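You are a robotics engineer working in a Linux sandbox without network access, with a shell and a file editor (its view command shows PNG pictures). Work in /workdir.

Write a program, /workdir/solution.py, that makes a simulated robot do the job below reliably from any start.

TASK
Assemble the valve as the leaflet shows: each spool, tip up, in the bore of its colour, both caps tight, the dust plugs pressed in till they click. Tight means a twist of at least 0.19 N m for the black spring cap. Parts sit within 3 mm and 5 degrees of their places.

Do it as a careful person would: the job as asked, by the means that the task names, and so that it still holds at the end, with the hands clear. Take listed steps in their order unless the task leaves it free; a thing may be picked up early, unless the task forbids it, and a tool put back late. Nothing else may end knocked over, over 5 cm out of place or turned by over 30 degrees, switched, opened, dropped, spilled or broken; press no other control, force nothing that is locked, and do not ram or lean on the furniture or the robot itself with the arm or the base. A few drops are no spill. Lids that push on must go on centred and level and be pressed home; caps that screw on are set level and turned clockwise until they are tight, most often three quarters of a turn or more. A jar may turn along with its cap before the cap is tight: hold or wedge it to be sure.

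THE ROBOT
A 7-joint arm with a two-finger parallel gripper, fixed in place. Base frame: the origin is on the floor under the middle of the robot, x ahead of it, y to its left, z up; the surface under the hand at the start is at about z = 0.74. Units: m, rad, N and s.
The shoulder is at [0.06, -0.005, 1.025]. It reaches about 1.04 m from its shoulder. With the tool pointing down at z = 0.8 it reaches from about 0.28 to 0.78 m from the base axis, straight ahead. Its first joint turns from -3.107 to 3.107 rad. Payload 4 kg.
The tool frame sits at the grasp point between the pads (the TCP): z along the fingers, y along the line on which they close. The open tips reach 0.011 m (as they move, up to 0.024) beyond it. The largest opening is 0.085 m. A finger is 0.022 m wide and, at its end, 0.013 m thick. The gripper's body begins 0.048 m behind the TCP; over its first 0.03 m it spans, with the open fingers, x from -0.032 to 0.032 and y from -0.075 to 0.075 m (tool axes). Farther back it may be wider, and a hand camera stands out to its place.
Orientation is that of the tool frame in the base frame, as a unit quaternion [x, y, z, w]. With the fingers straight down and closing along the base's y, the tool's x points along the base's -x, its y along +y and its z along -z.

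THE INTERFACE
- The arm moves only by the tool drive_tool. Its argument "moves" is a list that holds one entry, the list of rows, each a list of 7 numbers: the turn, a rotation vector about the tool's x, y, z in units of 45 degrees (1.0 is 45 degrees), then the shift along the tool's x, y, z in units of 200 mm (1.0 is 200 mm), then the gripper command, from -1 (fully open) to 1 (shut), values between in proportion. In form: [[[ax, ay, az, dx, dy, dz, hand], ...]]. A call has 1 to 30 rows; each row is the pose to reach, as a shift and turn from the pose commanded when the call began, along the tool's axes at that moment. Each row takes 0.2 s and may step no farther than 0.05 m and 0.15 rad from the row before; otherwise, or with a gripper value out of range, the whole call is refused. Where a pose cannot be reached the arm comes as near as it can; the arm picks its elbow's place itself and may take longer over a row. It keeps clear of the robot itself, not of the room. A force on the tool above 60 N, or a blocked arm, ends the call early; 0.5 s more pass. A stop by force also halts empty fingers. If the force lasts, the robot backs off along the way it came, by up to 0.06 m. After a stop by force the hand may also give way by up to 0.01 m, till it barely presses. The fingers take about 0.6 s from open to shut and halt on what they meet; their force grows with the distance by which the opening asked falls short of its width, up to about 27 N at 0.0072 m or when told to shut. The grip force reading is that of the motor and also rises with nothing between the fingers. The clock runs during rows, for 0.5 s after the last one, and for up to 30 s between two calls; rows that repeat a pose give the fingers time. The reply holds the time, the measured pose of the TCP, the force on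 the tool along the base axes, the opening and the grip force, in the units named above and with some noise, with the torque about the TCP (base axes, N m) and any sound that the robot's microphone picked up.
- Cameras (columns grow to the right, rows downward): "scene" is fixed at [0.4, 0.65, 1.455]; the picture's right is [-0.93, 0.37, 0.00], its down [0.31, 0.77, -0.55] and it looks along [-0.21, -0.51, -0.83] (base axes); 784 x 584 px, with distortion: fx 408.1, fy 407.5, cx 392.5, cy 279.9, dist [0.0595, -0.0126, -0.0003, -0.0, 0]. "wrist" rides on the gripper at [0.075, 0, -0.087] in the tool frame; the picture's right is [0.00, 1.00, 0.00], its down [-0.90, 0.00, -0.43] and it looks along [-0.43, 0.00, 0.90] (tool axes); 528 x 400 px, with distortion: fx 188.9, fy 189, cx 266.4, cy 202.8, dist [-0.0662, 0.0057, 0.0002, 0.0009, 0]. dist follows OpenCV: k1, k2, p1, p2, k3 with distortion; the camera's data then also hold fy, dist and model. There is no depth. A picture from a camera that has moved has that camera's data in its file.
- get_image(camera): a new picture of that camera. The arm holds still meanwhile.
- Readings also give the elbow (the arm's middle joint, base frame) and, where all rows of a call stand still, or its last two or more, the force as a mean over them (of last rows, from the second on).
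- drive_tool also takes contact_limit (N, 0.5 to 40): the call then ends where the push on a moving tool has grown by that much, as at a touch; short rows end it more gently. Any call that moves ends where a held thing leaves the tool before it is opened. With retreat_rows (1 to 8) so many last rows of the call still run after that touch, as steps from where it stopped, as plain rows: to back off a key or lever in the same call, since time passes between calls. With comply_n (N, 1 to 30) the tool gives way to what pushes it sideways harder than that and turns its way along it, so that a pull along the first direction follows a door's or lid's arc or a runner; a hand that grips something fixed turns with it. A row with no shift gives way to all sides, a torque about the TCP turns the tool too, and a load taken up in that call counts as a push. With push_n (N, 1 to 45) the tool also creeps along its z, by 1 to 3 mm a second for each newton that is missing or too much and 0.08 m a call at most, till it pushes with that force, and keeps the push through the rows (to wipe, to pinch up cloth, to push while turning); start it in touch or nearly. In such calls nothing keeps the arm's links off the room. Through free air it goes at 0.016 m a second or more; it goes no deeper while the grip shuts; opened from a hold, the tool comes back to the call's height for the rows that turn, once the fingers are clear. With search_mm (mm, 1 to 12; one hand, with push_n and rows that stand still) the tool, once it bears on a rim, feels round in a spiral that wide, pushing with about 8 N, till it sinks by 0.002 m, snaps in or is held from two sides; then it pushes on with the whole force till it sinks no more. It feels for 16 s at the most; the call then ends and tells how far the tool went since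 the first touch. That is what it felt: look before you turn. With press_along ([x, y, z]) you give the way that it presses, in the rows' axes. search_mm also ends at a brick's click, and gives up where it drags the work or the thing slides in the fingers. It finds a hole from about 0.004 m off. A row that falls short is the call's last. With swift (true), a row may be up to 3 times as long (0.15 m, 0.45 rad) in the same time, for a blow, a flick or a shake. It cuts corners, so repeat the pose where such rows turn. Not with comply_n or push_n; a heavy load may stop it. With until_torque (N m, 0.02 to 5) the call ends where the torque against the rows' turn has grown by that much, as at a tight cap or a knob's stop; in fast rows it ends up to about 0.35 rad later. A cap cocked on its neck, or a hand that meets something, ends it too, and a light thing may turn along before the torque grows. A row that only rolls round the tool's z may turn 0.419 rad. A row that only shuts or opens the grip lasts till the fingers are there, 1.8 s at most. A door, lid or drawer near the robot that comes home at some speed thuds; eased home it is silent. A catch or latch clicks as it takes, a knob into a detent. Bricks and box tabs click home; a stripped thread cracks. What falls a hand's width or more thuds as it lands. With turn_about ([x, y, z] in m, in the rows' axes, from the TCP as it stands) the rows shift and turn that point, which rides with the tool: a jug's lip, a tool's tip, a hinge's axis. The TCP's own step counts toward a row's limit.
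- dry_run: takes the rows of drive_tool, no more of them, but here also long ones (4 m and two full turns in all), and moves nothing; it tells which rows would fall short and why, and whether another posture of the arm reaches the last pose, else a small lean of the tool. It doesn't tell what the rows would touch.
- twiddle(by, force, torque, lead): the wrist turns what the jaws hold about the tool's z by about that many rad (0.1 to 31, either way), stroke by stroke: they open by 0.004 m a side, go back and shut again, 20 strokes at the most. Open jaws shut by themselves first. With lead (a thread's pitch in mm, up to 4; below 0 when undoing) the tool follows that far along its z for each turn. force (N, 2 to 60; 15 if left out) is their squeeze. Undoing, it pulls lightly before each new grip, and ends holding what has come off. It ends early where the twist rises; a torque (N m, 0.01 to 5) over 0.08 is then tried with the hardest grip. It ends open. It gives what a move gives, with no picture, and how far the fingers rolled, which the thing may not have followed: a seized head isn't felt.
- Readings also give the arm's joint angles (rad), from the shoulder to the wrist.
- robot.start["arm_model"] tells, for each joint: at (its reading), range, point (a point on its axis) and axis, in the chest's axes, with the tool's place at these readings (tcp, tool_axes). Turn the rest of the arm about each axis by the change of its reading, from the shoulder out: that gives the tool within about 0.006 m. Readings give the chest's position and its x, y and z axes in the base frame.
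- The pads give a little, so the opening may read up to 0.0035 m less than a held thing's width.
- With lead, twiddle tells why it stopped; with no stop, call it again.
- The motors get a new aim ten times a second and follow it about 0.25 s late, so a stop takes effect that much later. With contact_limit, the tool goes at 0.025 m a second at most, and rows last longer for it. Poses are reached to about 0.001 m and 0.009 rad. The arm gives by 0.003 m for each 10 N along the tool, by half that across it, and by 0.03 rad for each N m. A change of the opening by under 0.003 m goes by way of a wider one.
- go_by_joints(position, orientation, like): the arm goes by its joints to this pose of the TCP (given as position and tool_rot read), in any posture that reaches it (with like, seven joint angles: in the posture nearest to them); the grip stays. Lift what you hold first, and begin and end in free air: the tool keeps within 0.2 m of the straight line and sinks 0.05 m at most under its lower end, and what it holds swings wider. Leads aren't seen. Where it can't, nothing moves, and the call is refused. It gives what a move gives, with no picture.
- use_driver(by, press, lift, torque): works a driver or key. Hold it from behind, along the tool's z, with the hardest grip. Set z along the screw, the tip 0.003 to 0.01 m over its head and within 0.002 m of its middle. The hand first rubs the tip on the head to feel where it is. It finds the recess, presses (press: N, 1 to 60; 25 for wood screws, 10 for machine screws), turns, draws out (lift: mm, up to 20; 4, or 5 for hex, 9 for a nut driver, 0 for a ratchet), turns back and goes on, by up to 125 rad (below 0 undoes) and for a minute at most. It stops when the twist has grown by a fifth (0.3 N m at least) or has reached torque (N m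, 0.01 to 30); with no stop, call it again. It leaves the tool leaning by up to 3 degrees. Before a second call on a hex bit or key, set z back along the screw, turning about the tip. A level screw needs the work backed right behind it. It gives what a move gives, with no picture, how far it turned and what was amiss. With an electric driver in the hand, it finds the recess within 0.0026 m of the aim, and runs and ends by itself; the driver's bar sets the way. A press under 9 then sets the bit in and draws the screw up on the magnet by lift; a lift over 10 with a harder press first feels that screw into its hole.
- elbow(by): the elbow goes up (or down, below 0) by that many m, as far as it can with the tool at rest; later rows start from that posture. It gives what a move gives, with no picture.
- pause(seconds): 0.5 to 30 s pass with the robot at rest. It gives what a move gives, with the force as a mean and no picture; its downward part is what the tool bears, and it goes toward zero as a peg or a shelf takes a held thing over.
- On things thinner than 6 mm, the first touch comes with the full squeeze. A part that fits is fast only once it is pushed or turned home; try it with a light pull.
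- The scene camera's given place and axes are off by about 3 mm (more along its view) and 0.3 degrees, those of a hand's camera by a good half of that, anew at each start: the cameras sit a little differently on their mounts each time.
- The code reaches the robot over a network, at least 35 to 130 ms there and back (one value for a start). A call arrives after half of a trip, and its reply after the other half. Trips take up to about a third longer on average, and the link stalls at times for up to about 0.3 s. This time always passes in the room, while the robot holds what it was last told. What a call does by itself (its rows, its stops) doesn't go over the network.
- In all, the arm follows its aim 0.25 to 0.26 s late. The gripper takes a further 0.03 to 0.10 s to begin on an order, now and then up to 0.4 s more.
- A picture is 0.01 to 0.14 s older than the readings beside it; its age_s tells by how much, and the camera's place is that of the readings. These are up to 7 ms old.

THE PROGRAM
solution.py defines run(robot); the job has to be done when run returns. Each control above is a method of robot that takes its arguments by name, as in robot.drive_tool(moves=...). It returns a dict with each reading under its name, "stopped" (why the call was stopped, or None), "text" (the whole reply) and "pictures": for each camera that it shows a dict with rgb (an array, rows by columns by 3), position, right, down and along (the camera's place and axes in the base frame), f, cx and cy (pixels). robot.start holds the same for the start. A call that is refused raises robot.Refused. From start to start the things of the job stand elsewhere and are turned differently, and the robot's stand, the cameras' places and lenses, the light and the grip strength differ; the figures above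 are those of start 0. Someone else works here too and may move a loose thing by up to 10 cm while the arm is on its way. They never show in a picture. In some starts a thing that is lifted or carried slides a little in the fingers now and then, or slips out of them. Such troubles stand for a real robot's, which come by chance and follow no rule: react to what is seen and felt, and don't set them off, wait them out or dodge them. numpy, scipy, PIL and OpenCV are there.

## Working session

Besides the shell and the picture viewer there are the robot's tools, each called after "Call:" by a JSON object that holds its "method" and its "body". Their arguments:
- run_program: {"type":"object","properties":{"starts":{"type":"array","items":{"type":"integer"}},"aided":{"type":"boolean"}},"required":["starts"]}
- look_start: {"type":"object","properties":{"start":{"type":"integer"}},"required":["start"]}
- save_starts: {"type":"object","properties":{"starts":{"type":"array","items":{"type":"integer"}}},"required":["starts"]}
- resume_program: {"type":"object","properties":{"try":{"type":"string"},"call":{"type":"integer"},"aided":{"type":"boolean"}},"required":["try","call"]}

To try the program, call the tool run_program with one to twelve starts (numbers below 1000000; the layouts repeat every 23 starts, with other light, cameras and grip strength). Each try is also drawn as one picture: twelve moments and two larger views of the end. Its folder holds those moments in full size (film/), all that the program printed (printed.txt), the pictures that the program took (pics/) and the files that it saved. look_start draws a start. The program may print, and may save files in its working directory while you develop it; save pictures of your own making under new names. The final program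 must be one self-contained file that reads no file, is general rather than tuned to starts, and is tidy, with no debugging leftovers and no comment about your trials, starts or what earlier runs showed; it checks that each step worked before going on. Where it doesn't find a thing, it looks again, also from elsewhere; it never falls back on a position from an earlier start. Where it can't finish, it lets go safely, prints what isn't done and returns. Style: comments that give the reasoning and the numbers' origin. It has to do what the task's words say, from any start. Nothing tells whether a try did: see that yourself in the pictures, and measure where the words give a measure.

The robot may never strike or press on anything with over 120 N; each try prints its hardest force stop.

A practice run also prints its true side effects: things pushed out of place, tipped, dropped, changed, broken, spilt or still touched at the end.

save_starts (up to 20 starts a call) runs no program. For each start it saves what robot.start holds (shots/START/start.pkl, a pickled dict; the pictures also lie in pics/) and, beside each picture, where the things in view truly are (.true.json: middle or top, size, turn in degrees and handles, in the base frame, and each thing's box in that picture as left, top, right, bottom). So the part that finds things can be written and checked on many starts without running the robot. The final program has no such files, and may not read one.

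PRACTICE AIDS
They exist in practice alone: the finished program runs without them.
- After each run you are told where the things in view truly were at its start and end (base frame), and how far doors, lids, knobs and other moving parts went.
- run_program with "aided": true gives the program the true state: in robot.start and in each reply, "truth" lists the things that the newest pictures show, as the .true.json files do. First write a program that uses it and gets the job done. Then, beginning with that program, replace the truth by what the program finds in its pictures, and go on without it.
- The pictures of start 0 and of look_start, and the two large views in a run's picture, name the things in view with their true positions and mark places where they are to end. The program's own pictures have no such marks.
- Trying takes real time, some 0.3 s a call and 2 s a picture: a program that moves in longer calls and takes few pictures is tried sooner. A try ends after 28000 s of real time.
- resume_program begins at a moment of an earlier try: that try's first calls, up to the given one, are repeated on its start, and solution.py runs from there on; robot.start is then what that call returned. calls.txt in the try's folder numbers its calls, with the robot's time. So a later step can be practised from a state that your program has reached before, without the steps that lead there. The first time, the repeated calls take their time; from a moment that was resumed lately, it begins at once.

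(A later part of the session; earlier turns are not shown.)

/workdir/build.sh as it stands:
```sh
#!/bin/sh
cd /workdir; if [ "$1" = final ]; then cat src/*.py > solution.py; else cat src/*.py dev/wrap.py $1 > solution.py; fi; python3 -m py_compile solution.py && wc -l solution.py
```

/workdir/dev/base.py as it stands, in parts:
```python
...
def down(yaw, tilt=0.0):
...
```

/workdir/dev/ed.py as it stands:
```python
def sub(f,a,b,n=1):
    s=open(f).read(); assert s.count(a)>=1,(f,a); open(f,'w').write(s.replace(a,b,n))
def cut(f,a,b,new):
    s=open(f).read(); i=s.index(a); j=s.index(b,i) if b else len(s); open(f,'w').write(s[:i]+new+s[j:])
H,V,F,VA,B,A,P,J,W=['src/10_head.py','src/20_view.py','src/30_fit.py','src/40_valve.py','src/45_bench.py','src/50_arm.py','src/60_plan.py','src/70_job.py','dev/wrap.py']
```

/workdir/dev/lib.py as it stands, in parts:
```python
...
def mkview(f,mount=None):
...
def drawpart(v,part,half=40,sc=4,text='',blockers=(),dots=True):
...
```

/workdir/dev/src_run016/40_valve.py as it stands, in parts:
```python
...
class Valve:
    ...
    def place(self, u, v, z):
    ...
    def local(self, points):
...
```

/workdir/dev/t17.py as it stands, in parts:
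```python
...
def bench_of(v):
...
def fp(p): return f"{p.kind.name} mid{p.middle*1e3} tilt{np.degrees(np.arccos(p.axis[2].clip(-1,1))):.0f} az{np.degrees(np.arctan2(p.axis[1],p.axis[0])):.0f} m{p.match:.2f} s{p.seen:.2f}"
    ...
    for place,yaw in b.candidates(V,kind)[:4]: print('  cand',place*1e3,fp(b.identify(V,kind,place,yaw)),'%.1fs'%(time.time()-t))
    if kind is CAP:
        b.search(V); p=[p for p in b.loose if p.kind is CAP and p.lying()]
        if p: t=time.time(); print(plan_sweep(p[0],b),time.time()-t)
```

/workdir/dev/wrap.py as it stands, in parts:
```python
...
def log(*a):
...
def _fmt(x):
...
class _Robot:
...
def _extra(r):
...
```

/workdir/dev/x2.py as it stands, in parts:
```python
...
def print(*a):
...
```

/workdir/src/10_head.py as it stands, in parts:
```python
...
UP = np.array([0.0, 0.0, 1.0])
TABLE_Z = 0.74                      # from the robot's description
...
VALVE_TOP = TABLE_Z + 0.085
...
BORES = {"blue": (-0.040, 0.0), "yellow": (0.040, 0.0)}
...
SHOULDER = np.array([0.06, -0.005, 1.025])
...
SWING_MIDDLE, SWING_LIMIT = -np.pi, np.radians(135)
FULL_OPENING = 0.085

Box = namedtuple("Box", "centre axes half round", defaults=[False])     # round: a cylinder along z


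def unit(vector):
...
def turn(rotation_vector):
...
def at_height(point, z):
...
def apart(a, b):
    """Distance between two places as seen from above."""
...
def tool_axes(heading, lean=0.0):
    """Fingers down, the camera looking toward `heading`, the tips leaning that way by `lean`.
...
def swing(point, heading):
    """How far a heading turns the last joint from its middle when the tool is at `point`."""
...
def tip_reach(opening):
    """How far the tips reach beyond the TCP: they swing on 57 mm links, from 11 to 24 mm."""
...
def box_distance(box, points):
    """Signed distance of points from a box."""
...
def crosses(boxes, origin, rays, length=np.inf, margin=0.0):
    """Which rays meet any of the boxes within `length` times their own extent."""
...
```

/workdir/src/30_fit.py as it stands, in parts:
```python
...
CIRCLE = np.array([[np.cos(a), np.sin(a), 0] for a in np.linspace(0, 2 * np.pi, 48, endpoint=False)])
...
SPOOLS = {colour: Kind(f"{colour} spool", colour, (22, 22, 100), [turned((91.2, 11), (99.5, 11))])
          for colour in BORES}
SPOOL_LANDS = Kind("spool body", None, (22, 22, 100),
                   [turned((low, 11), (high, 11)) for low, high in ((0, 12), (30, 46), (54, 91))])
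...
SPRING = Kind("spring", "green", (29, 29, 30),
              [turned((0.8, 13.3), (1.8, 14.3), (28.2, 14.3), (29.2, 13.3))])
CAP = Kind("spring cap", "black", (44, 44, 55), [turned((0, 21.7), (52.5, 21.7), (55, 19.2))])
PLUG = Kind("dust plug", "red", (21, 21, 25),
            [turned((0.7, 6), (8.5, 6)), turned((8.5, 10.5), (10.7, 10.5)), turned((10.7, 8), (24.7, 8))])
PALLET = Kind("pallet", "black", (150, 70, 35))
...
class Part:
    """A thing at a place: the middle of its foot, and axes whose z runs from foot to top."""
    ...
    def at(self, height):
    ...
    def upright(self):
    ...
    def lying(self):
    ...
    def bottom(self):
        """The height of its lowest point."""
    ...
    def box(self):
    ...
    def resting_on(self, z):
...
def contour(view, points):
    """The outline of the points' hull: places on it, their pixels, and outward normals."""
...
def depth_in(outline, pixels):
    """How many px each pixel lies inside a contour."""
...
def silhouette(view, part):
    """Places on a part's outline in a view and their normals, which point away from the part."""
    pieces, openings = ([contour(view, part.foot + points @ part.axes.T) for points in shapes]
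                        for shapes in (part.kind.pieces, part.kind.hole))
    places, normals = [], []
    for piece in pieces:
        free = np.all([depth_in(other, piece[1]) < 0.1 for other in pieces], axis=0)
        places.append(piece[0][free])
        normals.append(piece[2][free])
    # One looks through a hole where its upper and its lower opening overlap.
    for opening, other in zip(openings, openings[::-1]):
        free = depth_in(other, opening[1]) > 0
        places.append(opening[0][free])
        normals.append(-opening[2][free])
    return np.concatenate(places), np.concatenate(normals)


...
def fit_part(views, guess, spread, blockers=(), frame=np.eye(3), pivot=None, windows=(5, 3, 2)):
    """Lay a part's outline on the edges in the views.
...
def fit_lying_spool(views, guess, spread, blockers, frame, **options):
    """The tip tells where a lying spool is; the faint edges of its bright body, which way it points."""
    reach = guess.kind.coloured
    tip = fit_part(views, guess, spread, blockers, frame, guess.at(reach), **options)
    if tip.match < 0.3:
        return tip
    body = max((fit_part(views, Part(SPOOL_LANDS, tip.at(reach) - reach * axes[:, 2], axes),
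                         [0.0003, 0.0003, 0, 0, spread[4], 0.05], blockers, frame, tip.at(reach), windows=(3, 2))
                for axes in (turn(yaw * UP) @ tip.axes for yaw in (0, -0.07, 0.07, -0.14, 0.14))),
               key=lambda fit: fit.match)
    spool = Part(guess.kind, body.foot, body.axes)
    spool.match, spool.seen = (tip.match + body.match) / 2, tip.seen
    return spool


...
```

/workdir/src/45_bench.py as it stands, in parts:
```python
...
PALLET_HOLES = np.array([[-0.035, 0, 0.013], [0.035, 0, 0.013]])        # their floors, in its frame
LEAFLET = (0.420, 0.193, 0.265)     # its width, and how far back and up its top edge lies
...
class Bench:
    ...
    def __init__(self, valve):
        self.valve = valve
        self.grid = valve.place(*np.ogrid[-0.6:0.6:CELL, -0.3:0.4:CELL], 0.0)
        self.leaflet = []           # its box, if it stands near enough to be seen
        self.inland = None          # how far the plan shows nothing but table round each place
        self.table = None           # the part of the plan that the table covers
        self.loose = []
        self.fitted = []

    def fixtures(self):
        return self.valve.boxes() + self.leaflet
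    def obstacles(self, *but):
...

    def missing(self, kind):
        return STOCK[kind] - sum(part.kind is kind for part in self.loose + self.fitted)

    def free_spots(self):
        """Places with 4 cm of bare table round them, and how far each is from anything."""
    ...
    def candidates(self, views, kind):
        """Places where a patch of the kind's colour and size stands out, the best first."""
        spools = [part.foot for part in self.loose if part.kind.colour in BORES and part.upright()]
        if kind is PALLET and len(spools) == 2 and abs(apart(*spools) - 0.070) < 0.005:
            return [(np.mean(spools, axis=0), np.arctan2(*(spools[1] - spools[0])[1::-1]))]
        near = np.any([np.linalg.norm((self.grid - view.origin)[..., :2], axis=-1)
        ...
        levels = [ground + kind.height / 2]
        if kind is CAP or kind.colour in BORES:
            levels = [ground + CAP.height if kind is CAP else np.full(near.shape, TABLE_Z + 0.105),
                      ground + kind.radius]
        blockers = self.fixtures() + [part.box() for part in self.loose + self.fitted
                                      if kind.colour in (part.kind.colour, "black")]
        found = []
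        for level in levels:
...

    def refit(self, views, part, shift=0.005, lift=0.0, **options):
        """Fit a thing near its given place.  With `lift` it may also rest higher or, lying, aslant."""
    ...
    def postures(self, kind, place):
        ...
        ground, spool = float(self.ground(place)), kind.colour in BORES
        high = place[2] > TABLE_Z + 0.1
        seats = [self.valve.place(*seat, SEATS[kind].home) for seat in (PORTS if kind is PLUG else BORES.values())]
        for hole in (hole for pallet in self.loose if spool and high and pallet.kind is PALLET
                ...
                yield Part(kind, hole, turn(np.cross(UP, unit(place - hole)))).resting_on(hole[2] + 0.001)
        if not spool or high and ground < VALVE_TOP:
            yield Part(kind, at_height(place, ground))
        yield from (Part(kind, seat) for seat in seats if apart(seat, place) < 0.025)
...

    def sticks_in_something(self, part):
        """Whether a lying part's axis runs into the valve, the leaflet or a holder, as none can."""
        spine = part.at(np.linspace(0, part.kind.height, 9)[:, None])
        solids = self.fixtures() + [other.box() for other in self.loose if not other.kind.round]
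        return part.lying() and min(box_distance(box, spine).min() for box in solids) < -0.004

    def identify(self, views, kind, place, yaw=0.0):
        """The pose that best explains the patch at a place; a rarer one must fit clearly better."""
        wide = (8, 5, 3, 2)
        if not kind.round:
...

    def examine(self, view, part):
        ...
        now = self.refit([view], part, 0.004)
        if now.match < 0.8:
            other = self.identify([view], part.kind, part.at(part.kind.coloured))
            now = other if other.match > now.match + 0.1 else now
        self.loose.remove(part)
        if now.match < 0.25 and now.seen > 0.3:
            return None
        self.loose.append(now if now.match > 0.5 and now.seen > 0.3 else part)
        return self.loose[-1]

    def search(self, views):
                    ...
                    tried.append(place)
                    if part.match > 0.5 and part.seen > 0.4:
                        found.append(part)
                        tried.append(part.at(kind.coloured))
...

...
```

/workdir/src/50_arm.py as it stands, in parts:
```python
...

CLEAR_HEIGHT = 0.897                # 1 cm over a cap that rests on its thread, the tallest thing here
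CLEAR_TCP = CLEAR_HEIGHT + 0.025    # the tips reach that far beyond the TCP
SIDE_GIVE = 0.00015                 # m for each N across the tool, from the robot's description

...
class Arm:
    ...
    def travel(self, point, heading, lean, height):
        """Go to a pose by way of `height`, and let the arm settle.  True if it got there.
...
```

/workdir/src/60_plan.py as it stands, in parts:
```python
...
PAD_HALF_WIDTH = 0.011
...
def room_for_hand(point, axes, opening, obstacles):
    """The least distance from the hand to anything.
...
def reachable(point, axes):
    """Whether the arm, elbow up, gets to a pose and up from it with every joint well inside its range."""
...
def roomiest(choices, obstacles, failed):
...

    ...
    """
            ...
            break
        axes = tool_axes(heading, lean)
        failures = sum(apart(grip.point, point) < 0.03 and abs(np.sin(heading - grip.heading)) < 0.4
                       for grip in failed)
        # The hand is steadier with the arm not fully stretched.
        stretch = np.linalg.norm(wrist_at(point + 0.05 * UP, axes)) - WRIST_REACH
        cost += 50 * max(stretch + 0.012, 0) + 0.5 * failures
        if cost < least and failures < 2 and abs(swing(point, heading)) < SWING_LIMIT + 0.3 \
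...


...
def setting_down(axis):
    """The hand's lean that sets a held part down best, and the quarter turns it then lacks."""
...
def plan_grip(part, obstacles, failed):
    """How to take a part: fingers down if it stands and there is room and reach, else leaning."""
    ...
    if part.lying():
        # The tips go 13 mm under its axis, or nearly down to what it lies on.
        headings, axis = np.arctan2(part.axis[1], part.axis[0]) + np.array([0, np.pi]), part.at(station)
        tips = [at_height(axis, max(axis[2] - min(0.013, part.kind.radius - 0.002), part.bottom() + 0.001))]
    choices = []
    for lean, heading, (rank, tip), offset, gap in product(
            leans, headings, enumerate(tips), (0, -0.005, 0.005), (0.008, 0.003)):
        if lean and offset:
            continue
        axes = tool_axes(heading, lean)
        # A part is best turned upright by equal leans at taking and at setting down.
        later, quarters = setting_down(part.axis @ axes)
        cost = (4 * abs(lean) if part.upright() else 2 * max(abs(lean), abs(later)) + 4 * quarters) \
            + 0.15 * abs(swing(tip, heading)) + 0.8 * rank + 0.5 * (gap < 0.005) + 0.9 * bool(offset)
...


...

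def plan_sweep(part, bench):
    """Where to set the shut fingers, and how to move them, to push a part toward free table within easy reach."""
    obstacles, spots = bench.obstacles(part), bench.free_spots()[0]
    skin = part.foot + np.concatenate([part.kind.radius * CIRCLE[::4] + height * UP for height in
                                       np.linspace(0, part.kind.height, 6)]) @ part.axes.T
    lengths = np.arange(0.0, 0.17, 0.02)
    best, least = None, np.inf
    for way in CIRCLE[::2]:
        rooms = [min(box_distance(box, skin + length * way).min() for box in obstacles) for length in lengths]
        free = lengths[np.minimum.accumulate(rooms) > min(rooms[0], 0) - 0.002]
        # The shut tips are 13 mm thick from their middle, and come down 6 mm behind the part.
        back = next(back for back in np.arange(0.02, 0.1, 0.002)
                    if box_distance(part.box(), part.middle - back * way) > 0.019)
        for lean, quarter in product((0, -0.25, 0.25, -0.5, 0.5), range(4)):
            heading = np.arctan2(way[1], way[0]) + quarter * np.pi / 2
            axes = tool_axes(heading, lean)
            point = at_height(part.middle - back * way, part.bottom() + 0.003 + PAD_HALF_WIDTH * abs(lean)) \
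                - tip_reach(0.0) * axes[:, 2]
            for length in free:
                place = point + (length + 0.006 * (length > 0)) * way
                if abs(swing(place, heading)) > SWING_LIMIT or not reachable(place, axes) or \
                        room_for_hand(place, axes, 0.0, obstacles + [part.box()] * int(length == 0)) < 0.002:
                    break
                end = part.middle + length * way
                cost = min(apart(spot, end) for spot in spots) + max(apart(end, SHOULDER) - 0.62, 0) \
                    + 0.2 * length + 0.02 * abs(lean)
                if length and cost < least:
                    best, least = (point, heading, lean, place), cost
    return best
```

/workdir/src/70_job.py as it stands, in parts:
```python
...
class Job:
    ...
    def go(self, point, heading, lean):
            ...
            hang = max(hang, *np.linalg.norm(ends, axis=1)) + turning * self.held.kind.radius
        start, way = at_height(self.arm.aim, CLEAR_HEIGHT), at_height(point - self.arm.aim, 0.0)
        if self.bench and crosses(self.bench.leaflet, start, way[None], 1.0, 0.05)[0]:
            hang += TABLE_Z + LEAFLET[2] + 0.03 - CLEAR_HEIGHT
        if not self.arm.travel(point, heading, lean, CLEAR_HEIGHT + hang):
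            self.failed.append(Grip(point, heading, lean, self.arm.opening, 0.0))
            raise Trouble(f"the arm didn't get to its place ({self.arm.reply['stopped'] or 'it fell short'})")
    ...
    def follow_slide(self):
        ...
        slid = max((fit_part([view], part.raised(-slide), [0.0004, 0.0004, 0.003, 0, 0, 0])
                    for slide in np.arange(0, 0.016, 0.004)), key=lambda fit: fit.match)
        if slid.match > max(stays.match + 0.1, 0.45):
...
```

View /workdir/view/a.png

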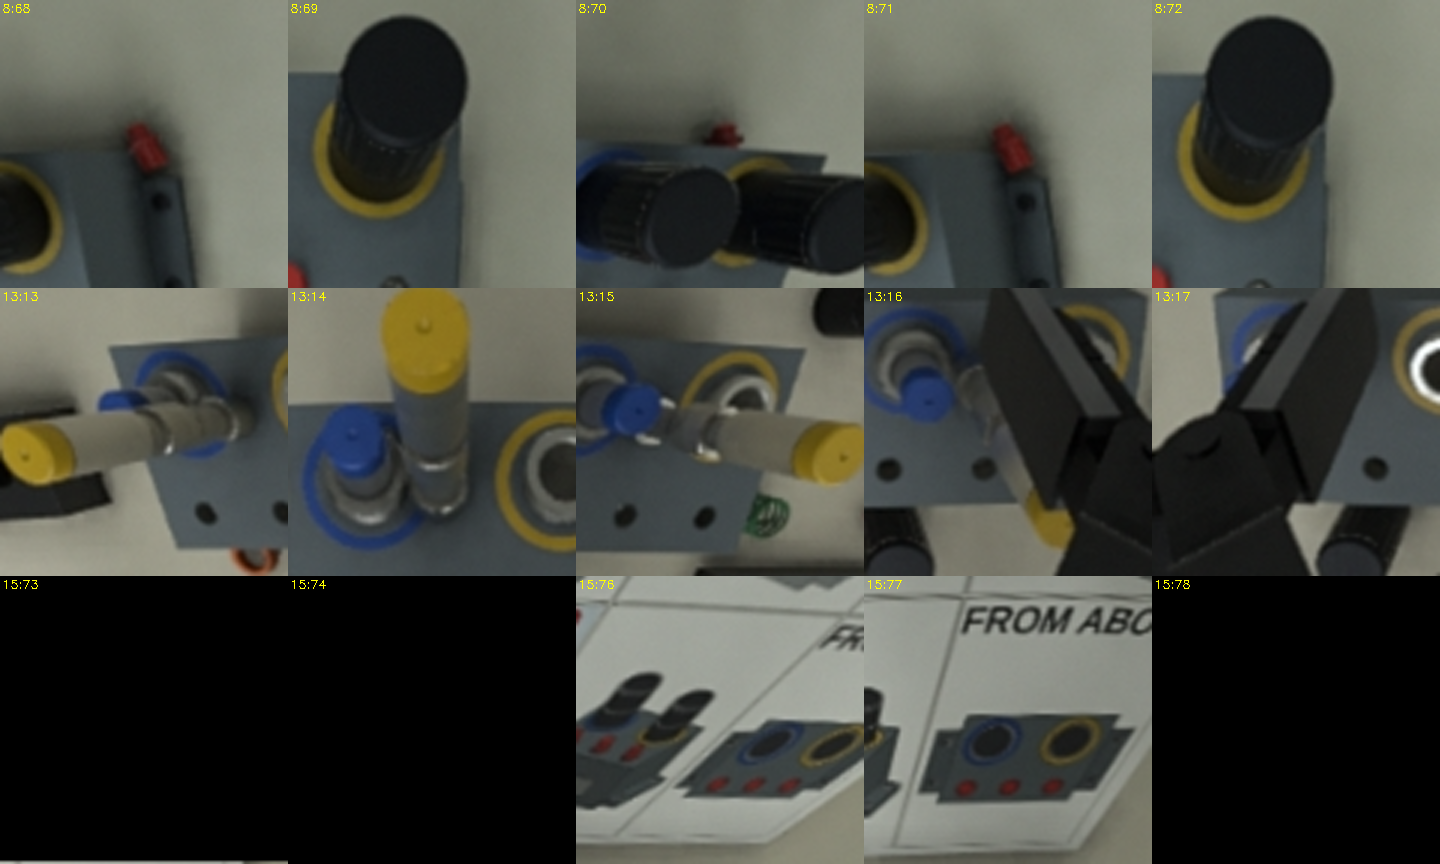

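```bash
cd /workdir && cat > /tmp/e.py <<'EOF'
exec(open('dev/ed.py').read())
sub(B,"""        if now.match < 0.8:
            other = self.identify([view], part.kind, part.at(part.kind.coloured))
            now = other if other.match > now.match + 0.1 else now
        self.loose.remove(part)
        if now.match < 0.25 and now.seen > 0.3:
            return None
""","""        # A fallen part has several postures that look much alike, so it is held to more.
        enough, better = (0.8, 0.1) if part.upright() else (0.92, 0.05)
        if now.match < enough:
            other = self.identify([view], part.kind, part.at(part.kind.coloured))
            now = other if other.match > now.match + better else now
        self.loose.remove(part)
        if now.match < 0.25 and now.seen > 0.3:
            self.gone.append(part)
            return None
""")
sub(B,"""        self.fitted = []
""","""        self.fitted = []
        self.gone = []              # parts that weren't there when looked at from close by
""")
sub(B,"""                    if part.match > 0.5 and part.seen > 0.4:
""","""                    doubted = any(other.kind is kind and apart(other.middle, part.middle) < 0.01
                                  for other in self.gone)
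                    if part.match > (0.7 if doubted else 0.5) and part.seen > 0.4:
""")
cut(B,"    def sticks_in_something","    def identify",'''    def sticks_in_something(self, part):
        """Whether a part's axis runs into the leaflet or, lying, the valve or a holder, as none can."""
        spine = part.at(np.linspace(0, part.kind.height, 9)[:, None])
        solids = self.leaflet
        if part.lying():
            solids = self.fixtures() + [other.box() for other in self.loose if not other.kind.round]
        return any(box_distance(box, spine).min() < -0.004 for box in solids)

''')
cut(B,"        if kind is CAP or kind.colour in BORES:\n","        blockers = self.fixtures() + [part.box() for part in self.loose + self.fitted\n                                      if kind.colour",'''        if kind is CAP:
            levels = [ground + CAP.height, ground + kind.radius]
        elif kind.colour in BORES:      # on the table or in the pallet; on top of something; lying
            levels = [np.full(near.shape, TABLE_Z + 0.105), ground + kind.coloured, ground + kind.radius]
''')
sub(B,"        if not spool or high and ground < VALVE_TOP:\n","        if not spool or place[2] > ground + 0.06:\n")
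sub(B,"        high = place[2] > TABLE_Z + 0.1\n","        high = place[2] > TABLE_Z + 0.09 and abs(place[2] - ground - kind.radius) > 0.001\n")
sub(J,"""        start, way = at_height(self.arm.aim, CLEAR_HEIGHT), at_height(point - self.arm.aim, 0.0)
        if self.bench and crosses(self.bench.leaflet, start, way[None], 1.0, 0.05)[0]:
            hang += TABLE_Z + LEAFLET[2] + 0.03 - CLEAR_HEIGHT
        if not self.arm.travel(point, heading, lean, CLEAR_HEIGHT + hang):
""","""        height = self.bench.clear_height(self.arm.aim, point) if self.bench else CLEAR_HEIGHT
        if not self.arm.travel(point, heading, lean, height + hang):
""")
sub(B,"    def missing(self, kind):",'''    def clear_height(self, start, end):
        """How high a thing must be to pass over everything between two places."""
        if crosses(self.leaflet, at_height(start, CLEAR_HEIGHT), at_height(end - start, 0.0)[None], 1.0, 0.05)[0]:
            return TABLE_Z + LEAFLET[2] + 0.03
        return max([CLEAR_HEIGHT] + [part.middle[2] + part.kind.half[2] + 0.01
                                     for part in self.loose if not part.lying()])

    def missing(self, kind):''')
sub(A,"""CLEAR_HEIGHT = 0.897                # 1 cm over a cap that rests on its thread, the tallest thing here
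CLEAR_TCP = CLEAR_HEIGHT + 0.025    # the tips reach that far beyond the TCP
""","")
sub(H,"FULL_OPENING = 0.085\n","""FULL_OPENING = 0.085
CLEAR_HEIGHT = 0.897                # 1 cm over a cap that rests on its thread, the tallest thing here
CLEAR_TCP = CLEAR_HEIGHT + 0.025    # the tips reach that far beyond the TCP
""")
sub(P,"""        # The tips go 13 mm under its axis, or nearly down to what it lies on.
        headings, axis = np.arctan2(part.axis[1], part.axis[0]) + np.array([0, np.pi]), part.at(station)
        tips = [at_height(axis, max(axis[2] - min(0.013, part.kind.radius - 0.002), part.bottom() + 0.001))]
""","""        # The tips go 13 mm under its axis, or nearly down to what it lies on.  By an end it can
        # only be moved into the open, not stood up.
        headings = np.arctan2(part.axis[1], part.axis[0]) + np.array([0, np.pi])
        tips = [at_height(axis, max(axis[2] - min(0.013, part.kind.radius - 0.002), part.bottom() + 0.001))
                for axis in map(part.at, (station, 0.1 * part.kind.height, 0.9 * part.kind.height))]
""")
sub(P,"""        if lean and offset:
            continue
        axes = tool_axes(heading, lean)
        # A part is best turned upright by equal leans at taking and at setting down.
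        later, quarters = setting_down(part.axis @ axes)
""","""        axes = tool_axes(heading, lean)
        later, quarters = setting_down(part.axis @ axes)
        if lean and offset or part.lying() and rank and not quarters:
            continue
        # A part is best turned upright by equal leans at taking and at setting down.
""")
sub(J,"np.arange(0, 0.016, 0.004)","np.arange(0, 0.024, 0.004)")
EOF
python3 /tmp/e.py; sed -n '/def candidates/,/def refit/p;/def postures/,/def sticks/p' src/45_bench.py; python3 dev/t17.py 17:13:13,14,15:yellow 17:14:26,27,28:yellow 16:15:21,22,23:yellow 17:1:15,16,17:yellow 17:14:9,10,11:blue; python3 - <<'EOF'
exec(open('/workdir/dev/t17.py').read().split("if __name__")[0])
for s,n,k in ((8,71,PLUG),(19,44,SPRING),(19,47,SPRING),(12,85,CAP),(12,112,PLUG)):
    b=bench_of(mkview(f'runs/017_start{s}/{n:03d}.pkl')); p=[p for p in b.loose if p.kind is k and p.lying()]; t=time.time()
    if p: print(s,fp(p[0]),plan_grip(p[0],b.obstacles(p[0]),[]),time.time()-t)
EOF
```

```text
    def candidates(self, views, kind):
        """Places where a patch of the kind's colour and size stands out, the best first."""
        spools = [part.foot for part in self.loose if part.kind.colour in BORES and part.upright()]
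        if kind is PALLET and len(spools) == 2 and abs(apart(*spools) - 0.070) < 0.005:
            return [(np.mean(spools, axis=0), np.arctan2(*(spools[1] - spools[0])[1::-1]))]
        near = np.any([np.linalg.norm((self.grid - view.origin)[..., :2], axis=-1)
                       < 1.8 * (view.origin[2] - TABLE_Z) for view in views], axis=0) & self.table
        ground = self.ground(self.grid) if kind.round else np.full(near.shape, TABLE_Z)
        # Tall parts are sought by their tops, standing or lying: a cap's side mirrors the table.
        levels = [ground + kind.height / 2]
        if kind is CAP:
            levels = [ground + CAP.height, ground + kind.radius]
        elif kind.colour in BORES:      # on the table or in the pallet; on top of something; lying
            levels = [np.full(near.shape, TABLE_Z + 0.105), ground + kind.coloured, ground + kind.radius]
        blockers = self.fixtures() + [part.box() for part in self.loose + self.fitted
                                      if kind.colour in (part.kind.colour, "black")]
        found = []
        for level in levels:
            points, plan = self.grid + level[..., None] * UP, np.zeros(near.shape, np.float32)
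            plan[near] = mosaic(views, [view.tint(kind.colour) for view in views], points[near],
                                blockers, kind.colour)[0]
            for yaw in [0] if kind.round else np.radians(np.arange(0, 180, 6)):
                u, v = stencil(kind.radius + 0.025, yaw)
                out = np.hypot(u, v) - kind.radius if kind.round else \
                    np.maximum(np.abs(u) - kind.half[0], np.abs(v) - kind.half[1])
                score = mean_over(plan, out < -0.001) - mean_over(plan, (out > 0.005) & (out < 0.02))
                found += [(score[index], points[index], self.valve.yaw + self.valve.side * yaw)
                          for index in peaks(score, 0.12, 7)[:8]]
        return [entry[1:] for entry in sorted(found, key=lambda entry: -entry[0])[:8]]

    def refit(self, views, part, shift=0.005, lift=0.0, **options):
    def postures(self, kind, place):
        """Ways in which a round part may rest so that its colour shows at a place."""
        ground, spool = float(self.ground(place)), kind.colour in BORES
        high = place[2] > TABLE_Z + 0.09 and abs(place[2] - ground - kind.radius) > 0.001
        seats = [self.valve.place(*seat, SEATS[kind].home) for seat in (PORTS if kind is PLUG else BORES.values())]
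        for hole in (hole for pallet in self.loose if spool and high and pallet.kind is PALLET
                     for hole in pallet.foot + PALLET_HOLES @ pallet.axes.T):
            if apart(hole, place) < 0.015:
                yield Part(kind, at_height(place, hole[2]))
            if 0.01 < apart(hole, place) < 0.045:       # cocked in its hole, by up to 20 degrees
                yield Part(kind, hole, turn(np.cross(UP, unit(place - hole)))).resting_on(hole[2] + 0.001)
        if not spool or place[2] > ground + 0.06:
            yield Part(kind, at_height(place, ground))
        yield from (Part(kind, seat) for seat in seats if apart(seat, place) < 0.025)
        # Next to a bore, a spool's colour is the painted ring's.
        if kind is RING or spool and (high or min(apart(seat, place) for seat in seats) < 0.04):
            return
        if kind is PLUG:
            yield Part(kind, at_height(place, ground)).flipped()
        # A lying plug rests on its flange and either its head or its stem.
        for tilt, azimuth in product((99, 61) if kind is PLUG else (90,),
                                     range(0, 360 if spool or kind is PLUG else 180, 30)):
            axes = turn(np.radians(azimuth) * UP) @ turn([0, np.radians(tilt), 0])
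            yield Part(kind, place - axes[:, 2] * kind.coloured, axes).resting_on(ground)

    def sticks_in_something(self, part):
17:13:13,14,15:yellow truth [([0.432, 0.405, 0.875], 0, -65.0)]
  cand [432.17 406.07 920.35] yellow spool mid[432.69 404.64 875.  ] tilt0 az22 m0.89 s3.00 0.3s
  cand [417.28 459.09 920.35] yellow spool mid[412.76 452.75 875.  ] tilt0 az152 m0.25 s1.52 0.4s
  cand [483.09 393.37 836.  ] yellow spool mid[483.09 393.37 886.  ] tilt0 az0 m0.00 s0.00 0.5s
  cand [262.37 537.47 786.  ] yellow spool mid[318.01 503.68 786.  ] tilt90 az157 m0.09 s3.00 0.9s
17:14:26,27,28:yellow truth [([0.147, 0.365, 0.011], 90, 81.0)]
  cand [640.56 388.62 845.  ] yellow spool mid[640.56 388.62 895.  ] tilt0 az0 m0.00 s0.00 0.2s
  cand [640.56 392.86 835.35] yellow spool mid[640.56 392.86 885.35] tilt0 az0 m0.00 s0.00 0.3s
  cand [447.51 424.61 836.  ] yellow spool mid[435.59 407.43 811.  ] tilt0 az-12 m0.08 s3.00 0.4s
  cand [385.97 490.35 920.35] yellow spool mid[378.49 487.06 875.  ] tilt0 az143 m0.22 s1.79 0.5s
16:15:21,22,23:yellow truth [([0.181, 0.74, 0.806], 18, -27.0)]
  cand [166.54 739.3  845.  ] yellow spool mid[179.37 740.47 805.04] tilt17 az-163 m0.95 s2.00 0.3s
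  cand [168.66 732.94 870.35] yellow spool mid[176.27 741.55 805.18] tilt14 az-149 m0.94 s2.00 0.3s
  cand [164.42 745.66 786.  ] yellow spool mid[112.2  754.89 786.  ] tilt90 az-11 m0.21 s1.73 0.6s
  cand [126.19 864.45 751.  ] yellow spool mid[ 86.99 890.84 751.  ] tilt90 az-37 m0.24 s2.00 0.9s
17:1:15,16,17:yellow truth [([0.094, 0.698, 0.751], 90, 62.0)]
  cand [ 45.29 723.84 751.  ] yellow spool mid[ 93.15 697.58 751.  ] tilt90 az151 m0.49 s3.00 2.7s
  cand [376.25 566.94 836.  ] yellow spool mid[376.25 566.94 886.  ] tilt0 az0 m0.00 s0.00 2.8s
  cand [348.68 535.11 836.  ] yellow spool mid[348.68 535.11 886.  ] tilt0 az0 m0.00 s0.00 2.9s
  cand [372.01 566.94 845.  ] yellow spool mid[372.01 566.94 895.  ] tilt0 az0 m0.00 s0.00 3.0s
17:14:9,10,11:blue truth [([0.156, 0.563, 0.786], 90, 63.0)]
  cand [112.29 585.72 786.  ] blue spool mid[154.49 561.77 786.  ] tilt90 az151 m0.47 s1.38 2.1s
  cand [398.7  477.63 836.  ] blue spool mid[380.12 463.1  811.  ] tilt0 az65 m0.09 s3.00 2.2s
  cand [362.65 450.04 836.  ] blue spool mid[380.12 463.1  811.  ] tilt0 az65 m0.09 s3.00 2.3s
  cand [462.36 414.01 920.35] blue spool mid[459.49 406.35 875.  ] tilt0 az-68 m0.22 s1.60 2.4s
8 dust plug mid[492.06 402.56 750.09] tilt99 az-112 m0.00 s0.00 Grip(point=array([0.5 , 0.41, 0.77]), heading=np.float64(-1.9471430489849275), lean=np.float64(0.24434609527920614), opening=np.float64(0.037000000000000005), room=np.float64(-0.020036312582616955)) 0.5582962036132812
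12 dust plug mid[556.74 421.95 750.09] tilt99 az42 m0.00 s0.00 Grip(point=array([0.55, 0.41, 0.77]), heading=np.float64(3.8779939644788315), lean=np.float64(-0.12217304763960307), opening=np.float64(0.037000000000000005), room=np.float64(0.009818878093828774)) 0.21802258491516113
```

```bash
cd /workdir && cat > /tmp/e.py <<'EOF'
exec(open('dev/ed.py').read())
sub(F,"spool.match, spool.seen = (tip.match + body.match) / 2, tip.seen","spool.match, spool.seen = 0.7 * tip.match + 0.3 * body.match, tip.seen")
sub(B,"        high = place[2] > TABLE_Z + 0.09 and abs(place[2] - ground - kind.radius) > 0.001\n","        high = place[2] > ground + 1.5 * kind.radius\n")
sub(B,"        if not spool or place[2] > ground + 0.06:\n","        if not spool or place[2] > ground + 0.08:\n")
cut(P,"def plan_sweep(",None,'''def plan_sweep(part, bench):
    """Where to set the shut fingers, and how to move them, to push a part toward free table in easy reach."""
    obstacles, spots = bench.obstacles(part), bench.free_spots()[0]
    skin = part.foot + np.concatenate([part.kind.radius * CIRCLE[::4] + height * UP for height in
                                       np.linspace(0, part.kind.height, 6)]) @ part.axes.T
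    lengths = np.arange(0.0, 0.17, 0.02)
    best, least = None, np.inf
    for way in CIRCLE[::2]:
        rooms = [min(box_distance(box, skin + length * way).min() for box in obstacles) for length in lengths]
        free = lengths[np.minimum.accumulate(rooms) > min(rooms[0], 0) - 0.002]
        costs = [min(apart(spot, end) for spot in spots) + max(apart(end, SHOULDER) - 0.62, 0) + 0.2 * length
                 for length in free for end in [part.middle + length * way]]
        # The shut tips are 13 mm thick from their middle, and come down 6 mm behind the part.
        back = next(back for back in np.arange(0.02, 0.1, 0.002)
                    if box_distance(part.box(), part.middle - back * way) > 0.019)
        # Pushing off the part's middle turns it, but may be all that a wall leaves room for.
        for aside, lean, quarter in product((0, -0.012, 0.012), (0, -0.25, 0.25, -0.5, 0.5), range(4)):
            extra = 0.02 * abs(lean) + 4 * abs(aside)
            if min(costs[1:], default=np.inf) + extra >= least:
                continue
            heading = np.arctan2(way[1], way[0]) + quarter * np.pi / 2
            axes = tool_axes(heading, lean)
            point = at_height(part.middle - back * way + aside * np.cross(UP, way),
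                              part.bottom() + 0.003 + PAD_HALF_WIDTH * abs(lean)) - tip_reach(0.0) * axes[:, 2]
            for length, cost in zip(free, costs):
                place = point + (length + 0.006 * (length > 0)) * way
                if abs(swing(place, heading)) > SWING_LIMIT or not reachable(place, axes) or \\
                        room_for_hand(place, axes, 0.0, obstacles + [part.box()] * int(length == 0)) < 0.002:
                    break
                if length and cost + extra < least:
                    best, least = (point, heading, lean, place), cost + extra
    return best


''')
EOF
python3 /tmp/e.py; python3 dev/t17.py 17:13:13,14,15:yellow 16:15:21,22,23:yellow 17:1:15,16,17:yellow 17:14:9,10,11:blue | grep -A1 truth | grep cand; python3 - <<'EOF'
exec(open('/workdir/dev/t17.py').read().split("if __name__")[0])
for s,n,k in ((8,71,PLUG),(12,112,PLUG)):
    b=bench_of(mkview(f'runs/017_start{s}/{n:03d}.pkl')); p=[p for p in b.loose if p.kind is k and p.lying()]; t=time.time()
    r=plan_sweep(p[0],b); print(s,r and (b.valve.local(r[0])*1e3,np.degrees(r[1]-b.valve.yaw),r[2],b.valve.local(r[3])*1e3),time.time()-t)
EOF
python3 dev/t18.py 16 17 | cut -c1-1500
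```

```text
  cand [432.17 406.07 920.35] yellow spool mid[432.69 404.64 875.  ] tilt0 az22 m0.89 s3.00 0.3s
  cand [166.54 739.3  845.  ] yellow spool mid[179.37 740.47 805.04] tilt17 az-163 m0.95 s2.00 0.3s
  cand [ 45.29 723.84 751.  ] yellow spool mid[ 93.15 697.58 751.  ] tilt90 az151 m0.46 s3.00 4.9s
  cand [112.29 585.72 786.  ] blue spool mid[ 76.3  608.39 795.75] tilt102 az-34 m0.47 s1.37 3.5s
8 (array([ 52.4 ,  60.52, 768.95]), np.float64(254.9915351381042), 0.25, array([212.74,  17.53, 768.95])) 5.629609107971191
12 (array([185.75, 136.63, 768.95]), np.float64(269.98221972224786), -0.25, array([271.75, 136.6 , 768.95])) 2.2618749141693115
124
016:15:126,127,128:spring BAD e2 true [0.156, 0.405, 0.754] t90 got spring mid[154.58 403.87 755.  ] tilt0 az-14 m0.53 s2.03 1
016:16:110,111,112:plug MISS [([0.421, 0.402, 0.75], 100)]
017:1:15,16,17:yellow MISS [([0.094, 0.698, 0.751], 90)]
017:14:9,10,11:blue MISS [([0.156, 0.563, 0.786], 90)]
017:15:73,74,75:plug MISS [([0.687, 0.521, 0.754], 61)]
017:19:13,14,15:yellow BAD e25 true [0.699, -0.281, 0.825] t0 got yellow spool mid[ 696.3  -296.5   805.06] tilt8 az73 m0.98 s1.00 1
017:8:9,10,11:blue BAD e14 true [0.379, 0.601, 0.825] t0 got blue spool mid[376.89 613.85 818.64] tilt22 az-63 m0.80 s1.00 1
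yellow t90 m0.76 5s | yellow t90 m0.70 7s | cap t0 m0.70 6s | cap t90 m0.99 2s | blue t90 m0.66 9s | yellow t0 m0.81 1s | ring t0 m0.63 0s | spring t0 m0.75 1s | spring t180 m0.93 0s | cap t90 m0.92 1s | plug t0 m0.94 0s | plug t180 m1.00 3s | plug t100 m1.00 2s | plug t99 m0.79 3s | plug t99 m0.82 3s | plug t99 m0.77 4s | plug t99 m0.85 3s | plug t99 m0.83 3s | blue t0 m0.80 0s | spring t90 m0.83 1s | spring t0 m0.82 1s | cap t90 m0.83 2s | plug t180 m0.90 3s | blue t0 m0.93 0s | yellow t18 m0.95 0s | spring t90 m0.80 1s | cap t180 m0.67 4s | plug t61 m0.92 5s | plug t100 m0.97 2s | plug t99 m0.93 3s | plug t100 m0.98 3s | plug t61 m0.99 3s | plug t100 m1.00 4s | plug t0 m0.97 0s | blue t0 m0.85 0s | yellow t90 m0.64 7s | ring t0 m0.78 0s | ring t0 m0.76 0s | spring t0 m0.99 0s | spring t0 m0.99 0s | cap t90 m0.81 1s | cap t90 m0.87 1s | cap t90 m0.93 1s | plug t99 m0.96 3s | plug t100 m0.94 3s | plug t99 m0.75 3s | plug t100 m0.99 3s | blue t0 m0.95 0s | ring t0 m0.77 0s | yellow t0 m0.97 0s | spring t90 m0.58 1s | plug t61 m0.99 3s | plug t180 m0.96 4s | plug t180 m1.00 4s | blue t90 m0.63 4s | yellow t0 m1.00 0s | spring t90 m0.79 1s | cap t90 m0.87 1s | blue t0 m0.99 0s | yellow t0 m0.92 0s | ring t0 m0.90 0s | spring t0 m0.88 1s | spring t0 m0.91 1s | spring t90 m0.77 1s | cap t90 m0.82 1s | yellow t90 m0.71 7s | yellow t90 m0.70 6s | yellow t90 m0.71 6s | yellow t90 m0.68 5s | spring t180 m0.58 1s | ring t180 m0.84 0s | plug t0 m0.89 3s | ring t0 m0.82 0s | spring t0 m
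```

```bash
cd /workdir && cat > /tmp/s.py <<'EOF'
exec(open('dev/t17.py').read().split("if __name__")[0])
ims=[]
for s,ns,k,mid,az in ((1,(15,16,17),'yellow',(.0935,.698,.751),151.5),(14,(9,10,11),'blue',(.1555,.5625,.786),152)):
    V=[mkview(f'runs/017_start{s}/{n:03d}.pkl') for n in ns]; b=bench_of(V[0]); b.loose=[p for p in b.loose if p.kind is not SPOOLS[k]]
    ax=turn(np.radians(az)*UP)@turn([0,np.pi/2,0]); p=Part(SPOOLS[k],np.array(mid)-.05*ax[:,2],ax); q=b.refit(V,p); print(fp(q))
    for v in V:
        print(fit_part([v],q,[.001,.001,0,0,0,0],b.fixtures()).match)
        ims.append(drawpart(v,q,half=24,sc=6,text=f'{s}'))
cv2.imwrite('view/a.png',np.vstack([np.hstack(ims[i:i+3]) for i in (0,3)]))
EOF
python3 /tmp/s.py
```

```text
yellow spool mid[ 93.26 697.52 751.  ] tilt90 az151 m0.46 s3.00
0.15384615384615385
0.4827586206896552
0.6363636363636364
blue spool mid[155.19 562.99 786.  ] tilt90 az153 m0.49 s1.35
0.0
0.34375
0.4782608695652174
```

View /workdir/view/a.png

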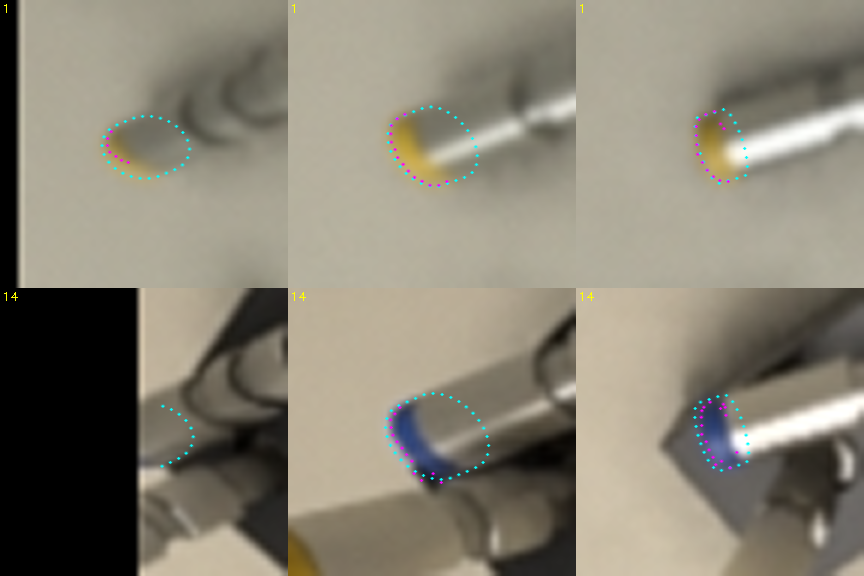

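```bash
cd /workdir && cat > /tmp/e.py <<'EOF'
exec(open('dev/ed.py').read())
sub(F,"""    places, normals = [], []
    for piece in pieces:
        free = np.all([depth_in(other, piece[1]) < 0.1 for other in pieces], axis=0)
""","""    places, normals, covers = [], [], list(pieces)
    if part.kind.colour in BORES and part.axis @ (view.origin - part.at(part.kind.coloured)) < 0:
        covers.append(contour(view, part.foot + SPOOL_LANDS.hull @ part.axes.T))       # seen from its foot
    for piece in pieces:
        free = np.all([depth_in(other, piece[1]) < 0.1 for other in covers], axis=0)
""")
sub(F,"spool.match, spool.seen = 0.7 * tip.match + 0.3 * body.match, tip.seen","spool.match, spool.seen = (tip.match + body.match) / 2, tip.seen")
cut(B,"        for hole in (hole for pallet in self.loose","        yield from (Part(kind, seat)",'''        holes = [hole for pallet in self.loose if spool and high and pallet.kind is PALLET
                 for hole in pallet.foot + PALLET_HOLES @ pallet.axes.T]
        yield from (Part(kind, at_height(place, hole[2])) for hole in holes if apart(hole, place) < 0.015)
        if not spool or place[2] > ground + 0.06:
            yield Part(kind, at_height(place, ground))
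        # A spool's foot can cock in its hole by up to 20 degrees.
        yield from (Part(kind, hole, turn(np.cross(UP, unit(place - hole)))).resting_on(hole[2] + 0.001)
                    for hole in holes if 0.01 < apart(hole, place) < 0.045)
''')
EOF
python3 /tmp/e.py; python3 dev/t18.py 16 17 > /tmp/o.txt; head -n -1 /tmp/o.txt | cut -c1-200; tail -1 /tmp/o.txt | tr '|' '\n' | grep "blue\|yellow" | tr '\n' '|'; python3 dev/t6.py 2>&1 | tail -16 | cut -c1-220
```

```text
124
016:15:126,127,128:spring BAD e2 true [0.156, 0.405, 0.754] t90 got spring mid[154.58 403.87 755.  ] tilt0 az-14 m0.53 s2.03 1
016:16:110,111,112:plug MISS [([0.421, 0.402, 0.75], 100)]
017:15:73,74,75:plug MISS [([0.687, 0.521, 0.754], 61)]
yellow t90 m0.80 5s | yellow t90 m0.67 5s | blue t90 m0.71 6s | yellow t0 m0.81 0s | blue t0 m0.80 0s | blue t0 m0.93 1s | yellow t18 m0.95 1s | blue t0 m0.85 1s | yellow t90 m0.76 6s | blue t0 m0.95 0s | yellow t0 m0.97 0s | blue t90 m0.69 5s | yellow t0 m1.00 0s | blue t0 m0.99 0s | yellow t0 m0.92 0s | yellow t90 m0.74 6s | yellow t90 m0.66 6s | yellow t90 m0.71 6s | yellow t90 m0.71 6s | yellow t90 m0.57 3s | blue t90 m0.85 5s | yellow t0 m0.97 0s | yellow t0 m0.89 0s | blue t90 m0.67 4s | blue t0 m0.99 0s | yellow t0 m0.98 0s | blue t0 m0.70 1s | blue t0 m0.96 0s |0 t 0.9 5.8 leaf [5.35 5.27] 0.5  pool 0.94 pool 0.88 llet 0.91 rack 0.99 ring 0.83 ring 0.79 ring 0.97 ring 0.95 plug 1.00 plug 0.99 plug 0.98  cap 0.99  cap 0.80
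1 t 0.9 6.0 leaf [-4.96  4.32] 0.0  pool 0.90 pool 0.85 llet 0.90 rack 0.98 ring 0.68 ring 0.62 ring 0.96 ring 0.74 plug 1.00 plug 0.99 plug 0.96  cap 1.00  cap 0.98
2 t 0.9 5.5 leaf [-3.19  2.  ] -0.5  pool 0.93 pool 0.91 llet 0.89 rack 0.99 ring 0.90 ring 0.87 ring 0.97 ring 0.96 plug 1.00 plug 1.00 plug 0.98  cap 0.98  cap 0.98
3 t 0.9 7.2 leaf [-9.53  6.6 ] 0.0  pool 0.83 pool 0.91 llet 0.79 rack 0.96 ring 0.71 ring 0.66 ring 0.88 ring 0.76 plug 1.00 plug 0.99 plug 0.97  cap 1.00  cap 0.99
4 t 0.9 7.1 leaf [3.25 6.26] -0.5  pool 0.91 pool 0.92 llet 0.74 rack 0.96 ring 0.90 ring 0.87 ring 0.95 ring 0.92 plug 1.00 plug 1.00 plug 0.99  cap 1.00  cap 0.92
5 t 1.0 9.0 leaf [-0.83  5.35] 1.0  pool 0.90 pool 0.94 llet 0.86 rack 0.99 ring 0.83 ring 0.78 ring 0.98 ring 0.95 plug 1.00 plug 1.00 plug 1.00  cap 0.96  cap 0.91
6 t 0.9 7.1 leaf [-15.27   3.7 ] 0.0  pool 0.91 pool 0.93 llet 0.91 rack 0.98 ring 0.84 ring 0.78 ring 0.94 ring 0.91 plug 1.00 plug 1.00 plug 0.96  cap 0.99  cap 0.89
7 t 1.0 12.6 leaf [-4.09  6.58] 0.5  pool 0.88 pool 0.95 llet 0.78 rack 0.99 ring 0.85 ring 0.65 ring 0.91 ring 0.87 plug 1.00 plug 0.99 plug 0.99  cap 1.00  cap 0.97
8 t 1.4 15.0 leaf [-3.65  3.1 ] 0.0  pool 0.86 pool 0.89 llet 0.87 rack 0.99 ring 0.82 ring 0.79 ring 0.90 ring 0.90 plug 1.00 plug 1.00 plug 1.00  cap 0.99  cap 0.92
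9 t 1.9 15.6 leaf [-0.98  5.27] 0.5  pool 0.87 pool 0.91 llet 0.89 rack 0.99 ring 0.80 ring 0.70 ring 0.91 ring 0.90 plug 1.00 plug 0.99 plug 0.98  cap 0.98  cap 0.93
10 t 1.6 9.9 leaf [5.52 4.62] -1.0  pool 0.89 pool 0.90 llet 0.80 rack 0.99 ring 0.89 ring 0.85 ring 0.94 ring 0.93 plug 1.00 plug 1.00 plug 1.00  cap 0.99  cap 0.97
11 t 1.6 26.8 leaf [-8.82  2.16] 1.0  pool 0.88 pool 0.93 llet 0.72 rack 0.95 ring 0.83 ring 0.82 ring 0.97 ring 0.88 plug 0.99 plug 0.99 plug 0.98[e1.0 seen4.0 tilt 99 red dust]  cap 0.99  cap 0.96
14 t 2.4 13.8 leaf [0.6  3.57] 0.0  pool 0.83 pool 0.88 llet 0.74 rack 0.91 ring 0.83 ring 0.78 ring 0.95 ring 0.94 plug 0.99 plug 0.98 plug 0.96  cap 0.99  cap 0.92
16 t 2.0 16.9 leaf [5.23 4.  ] -0.0  pool 0.85 pool 0.88 llet 0.68 rack 0.92 ring 0.95 ring 0.85 ring 0.98 ring 0.91 plug 1.00 plug 1.00 plug 1.00  cap 0.99  cap 0.93
18 t 1.7 27.3 leaf [-13.37   4.71] 1.0  pool 0.77 pool 0.88 llet 0.77 rack 0.89 ring 0.84 ring 0.67 ring 0.93 ring 0.90 plug 0.99 plug 0.98 plug 0.90  cap 0.94  cap 0.72
```

```bash
cd /workdir && cat > dev/x3.py <<'EOF'

# ---- practice: force the rarely used paths (valve sweep, cap undo)
_X = {'n': 0, 'undone': False}
_spot0 = spot_valve
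def spot_valve(view):
    _X['n'] += 1; r = _spot0(view); log('spot', _X['n'], round(float(r[0]), 3), _fmt(r[1]))
    return (0.0, None) if _X['n'] <= 2 else r
def _tw(s, **k):
    if k['by'] < 0 and not _X['undone']: k['by'] = -23; _X['undone'] = True
    r = s._r.twiddle(**k); log('twiddle', k, '|', r['stopped'], '|', _extra(r), r.get('position'))
    if not _X['undone']: r = dict(r); r['fingers rolled'] *= .3
    return r
_Robot.twiddle = _tw
EOF
./build.sh dev/x3.py
```

```text
1687 solution.py
```

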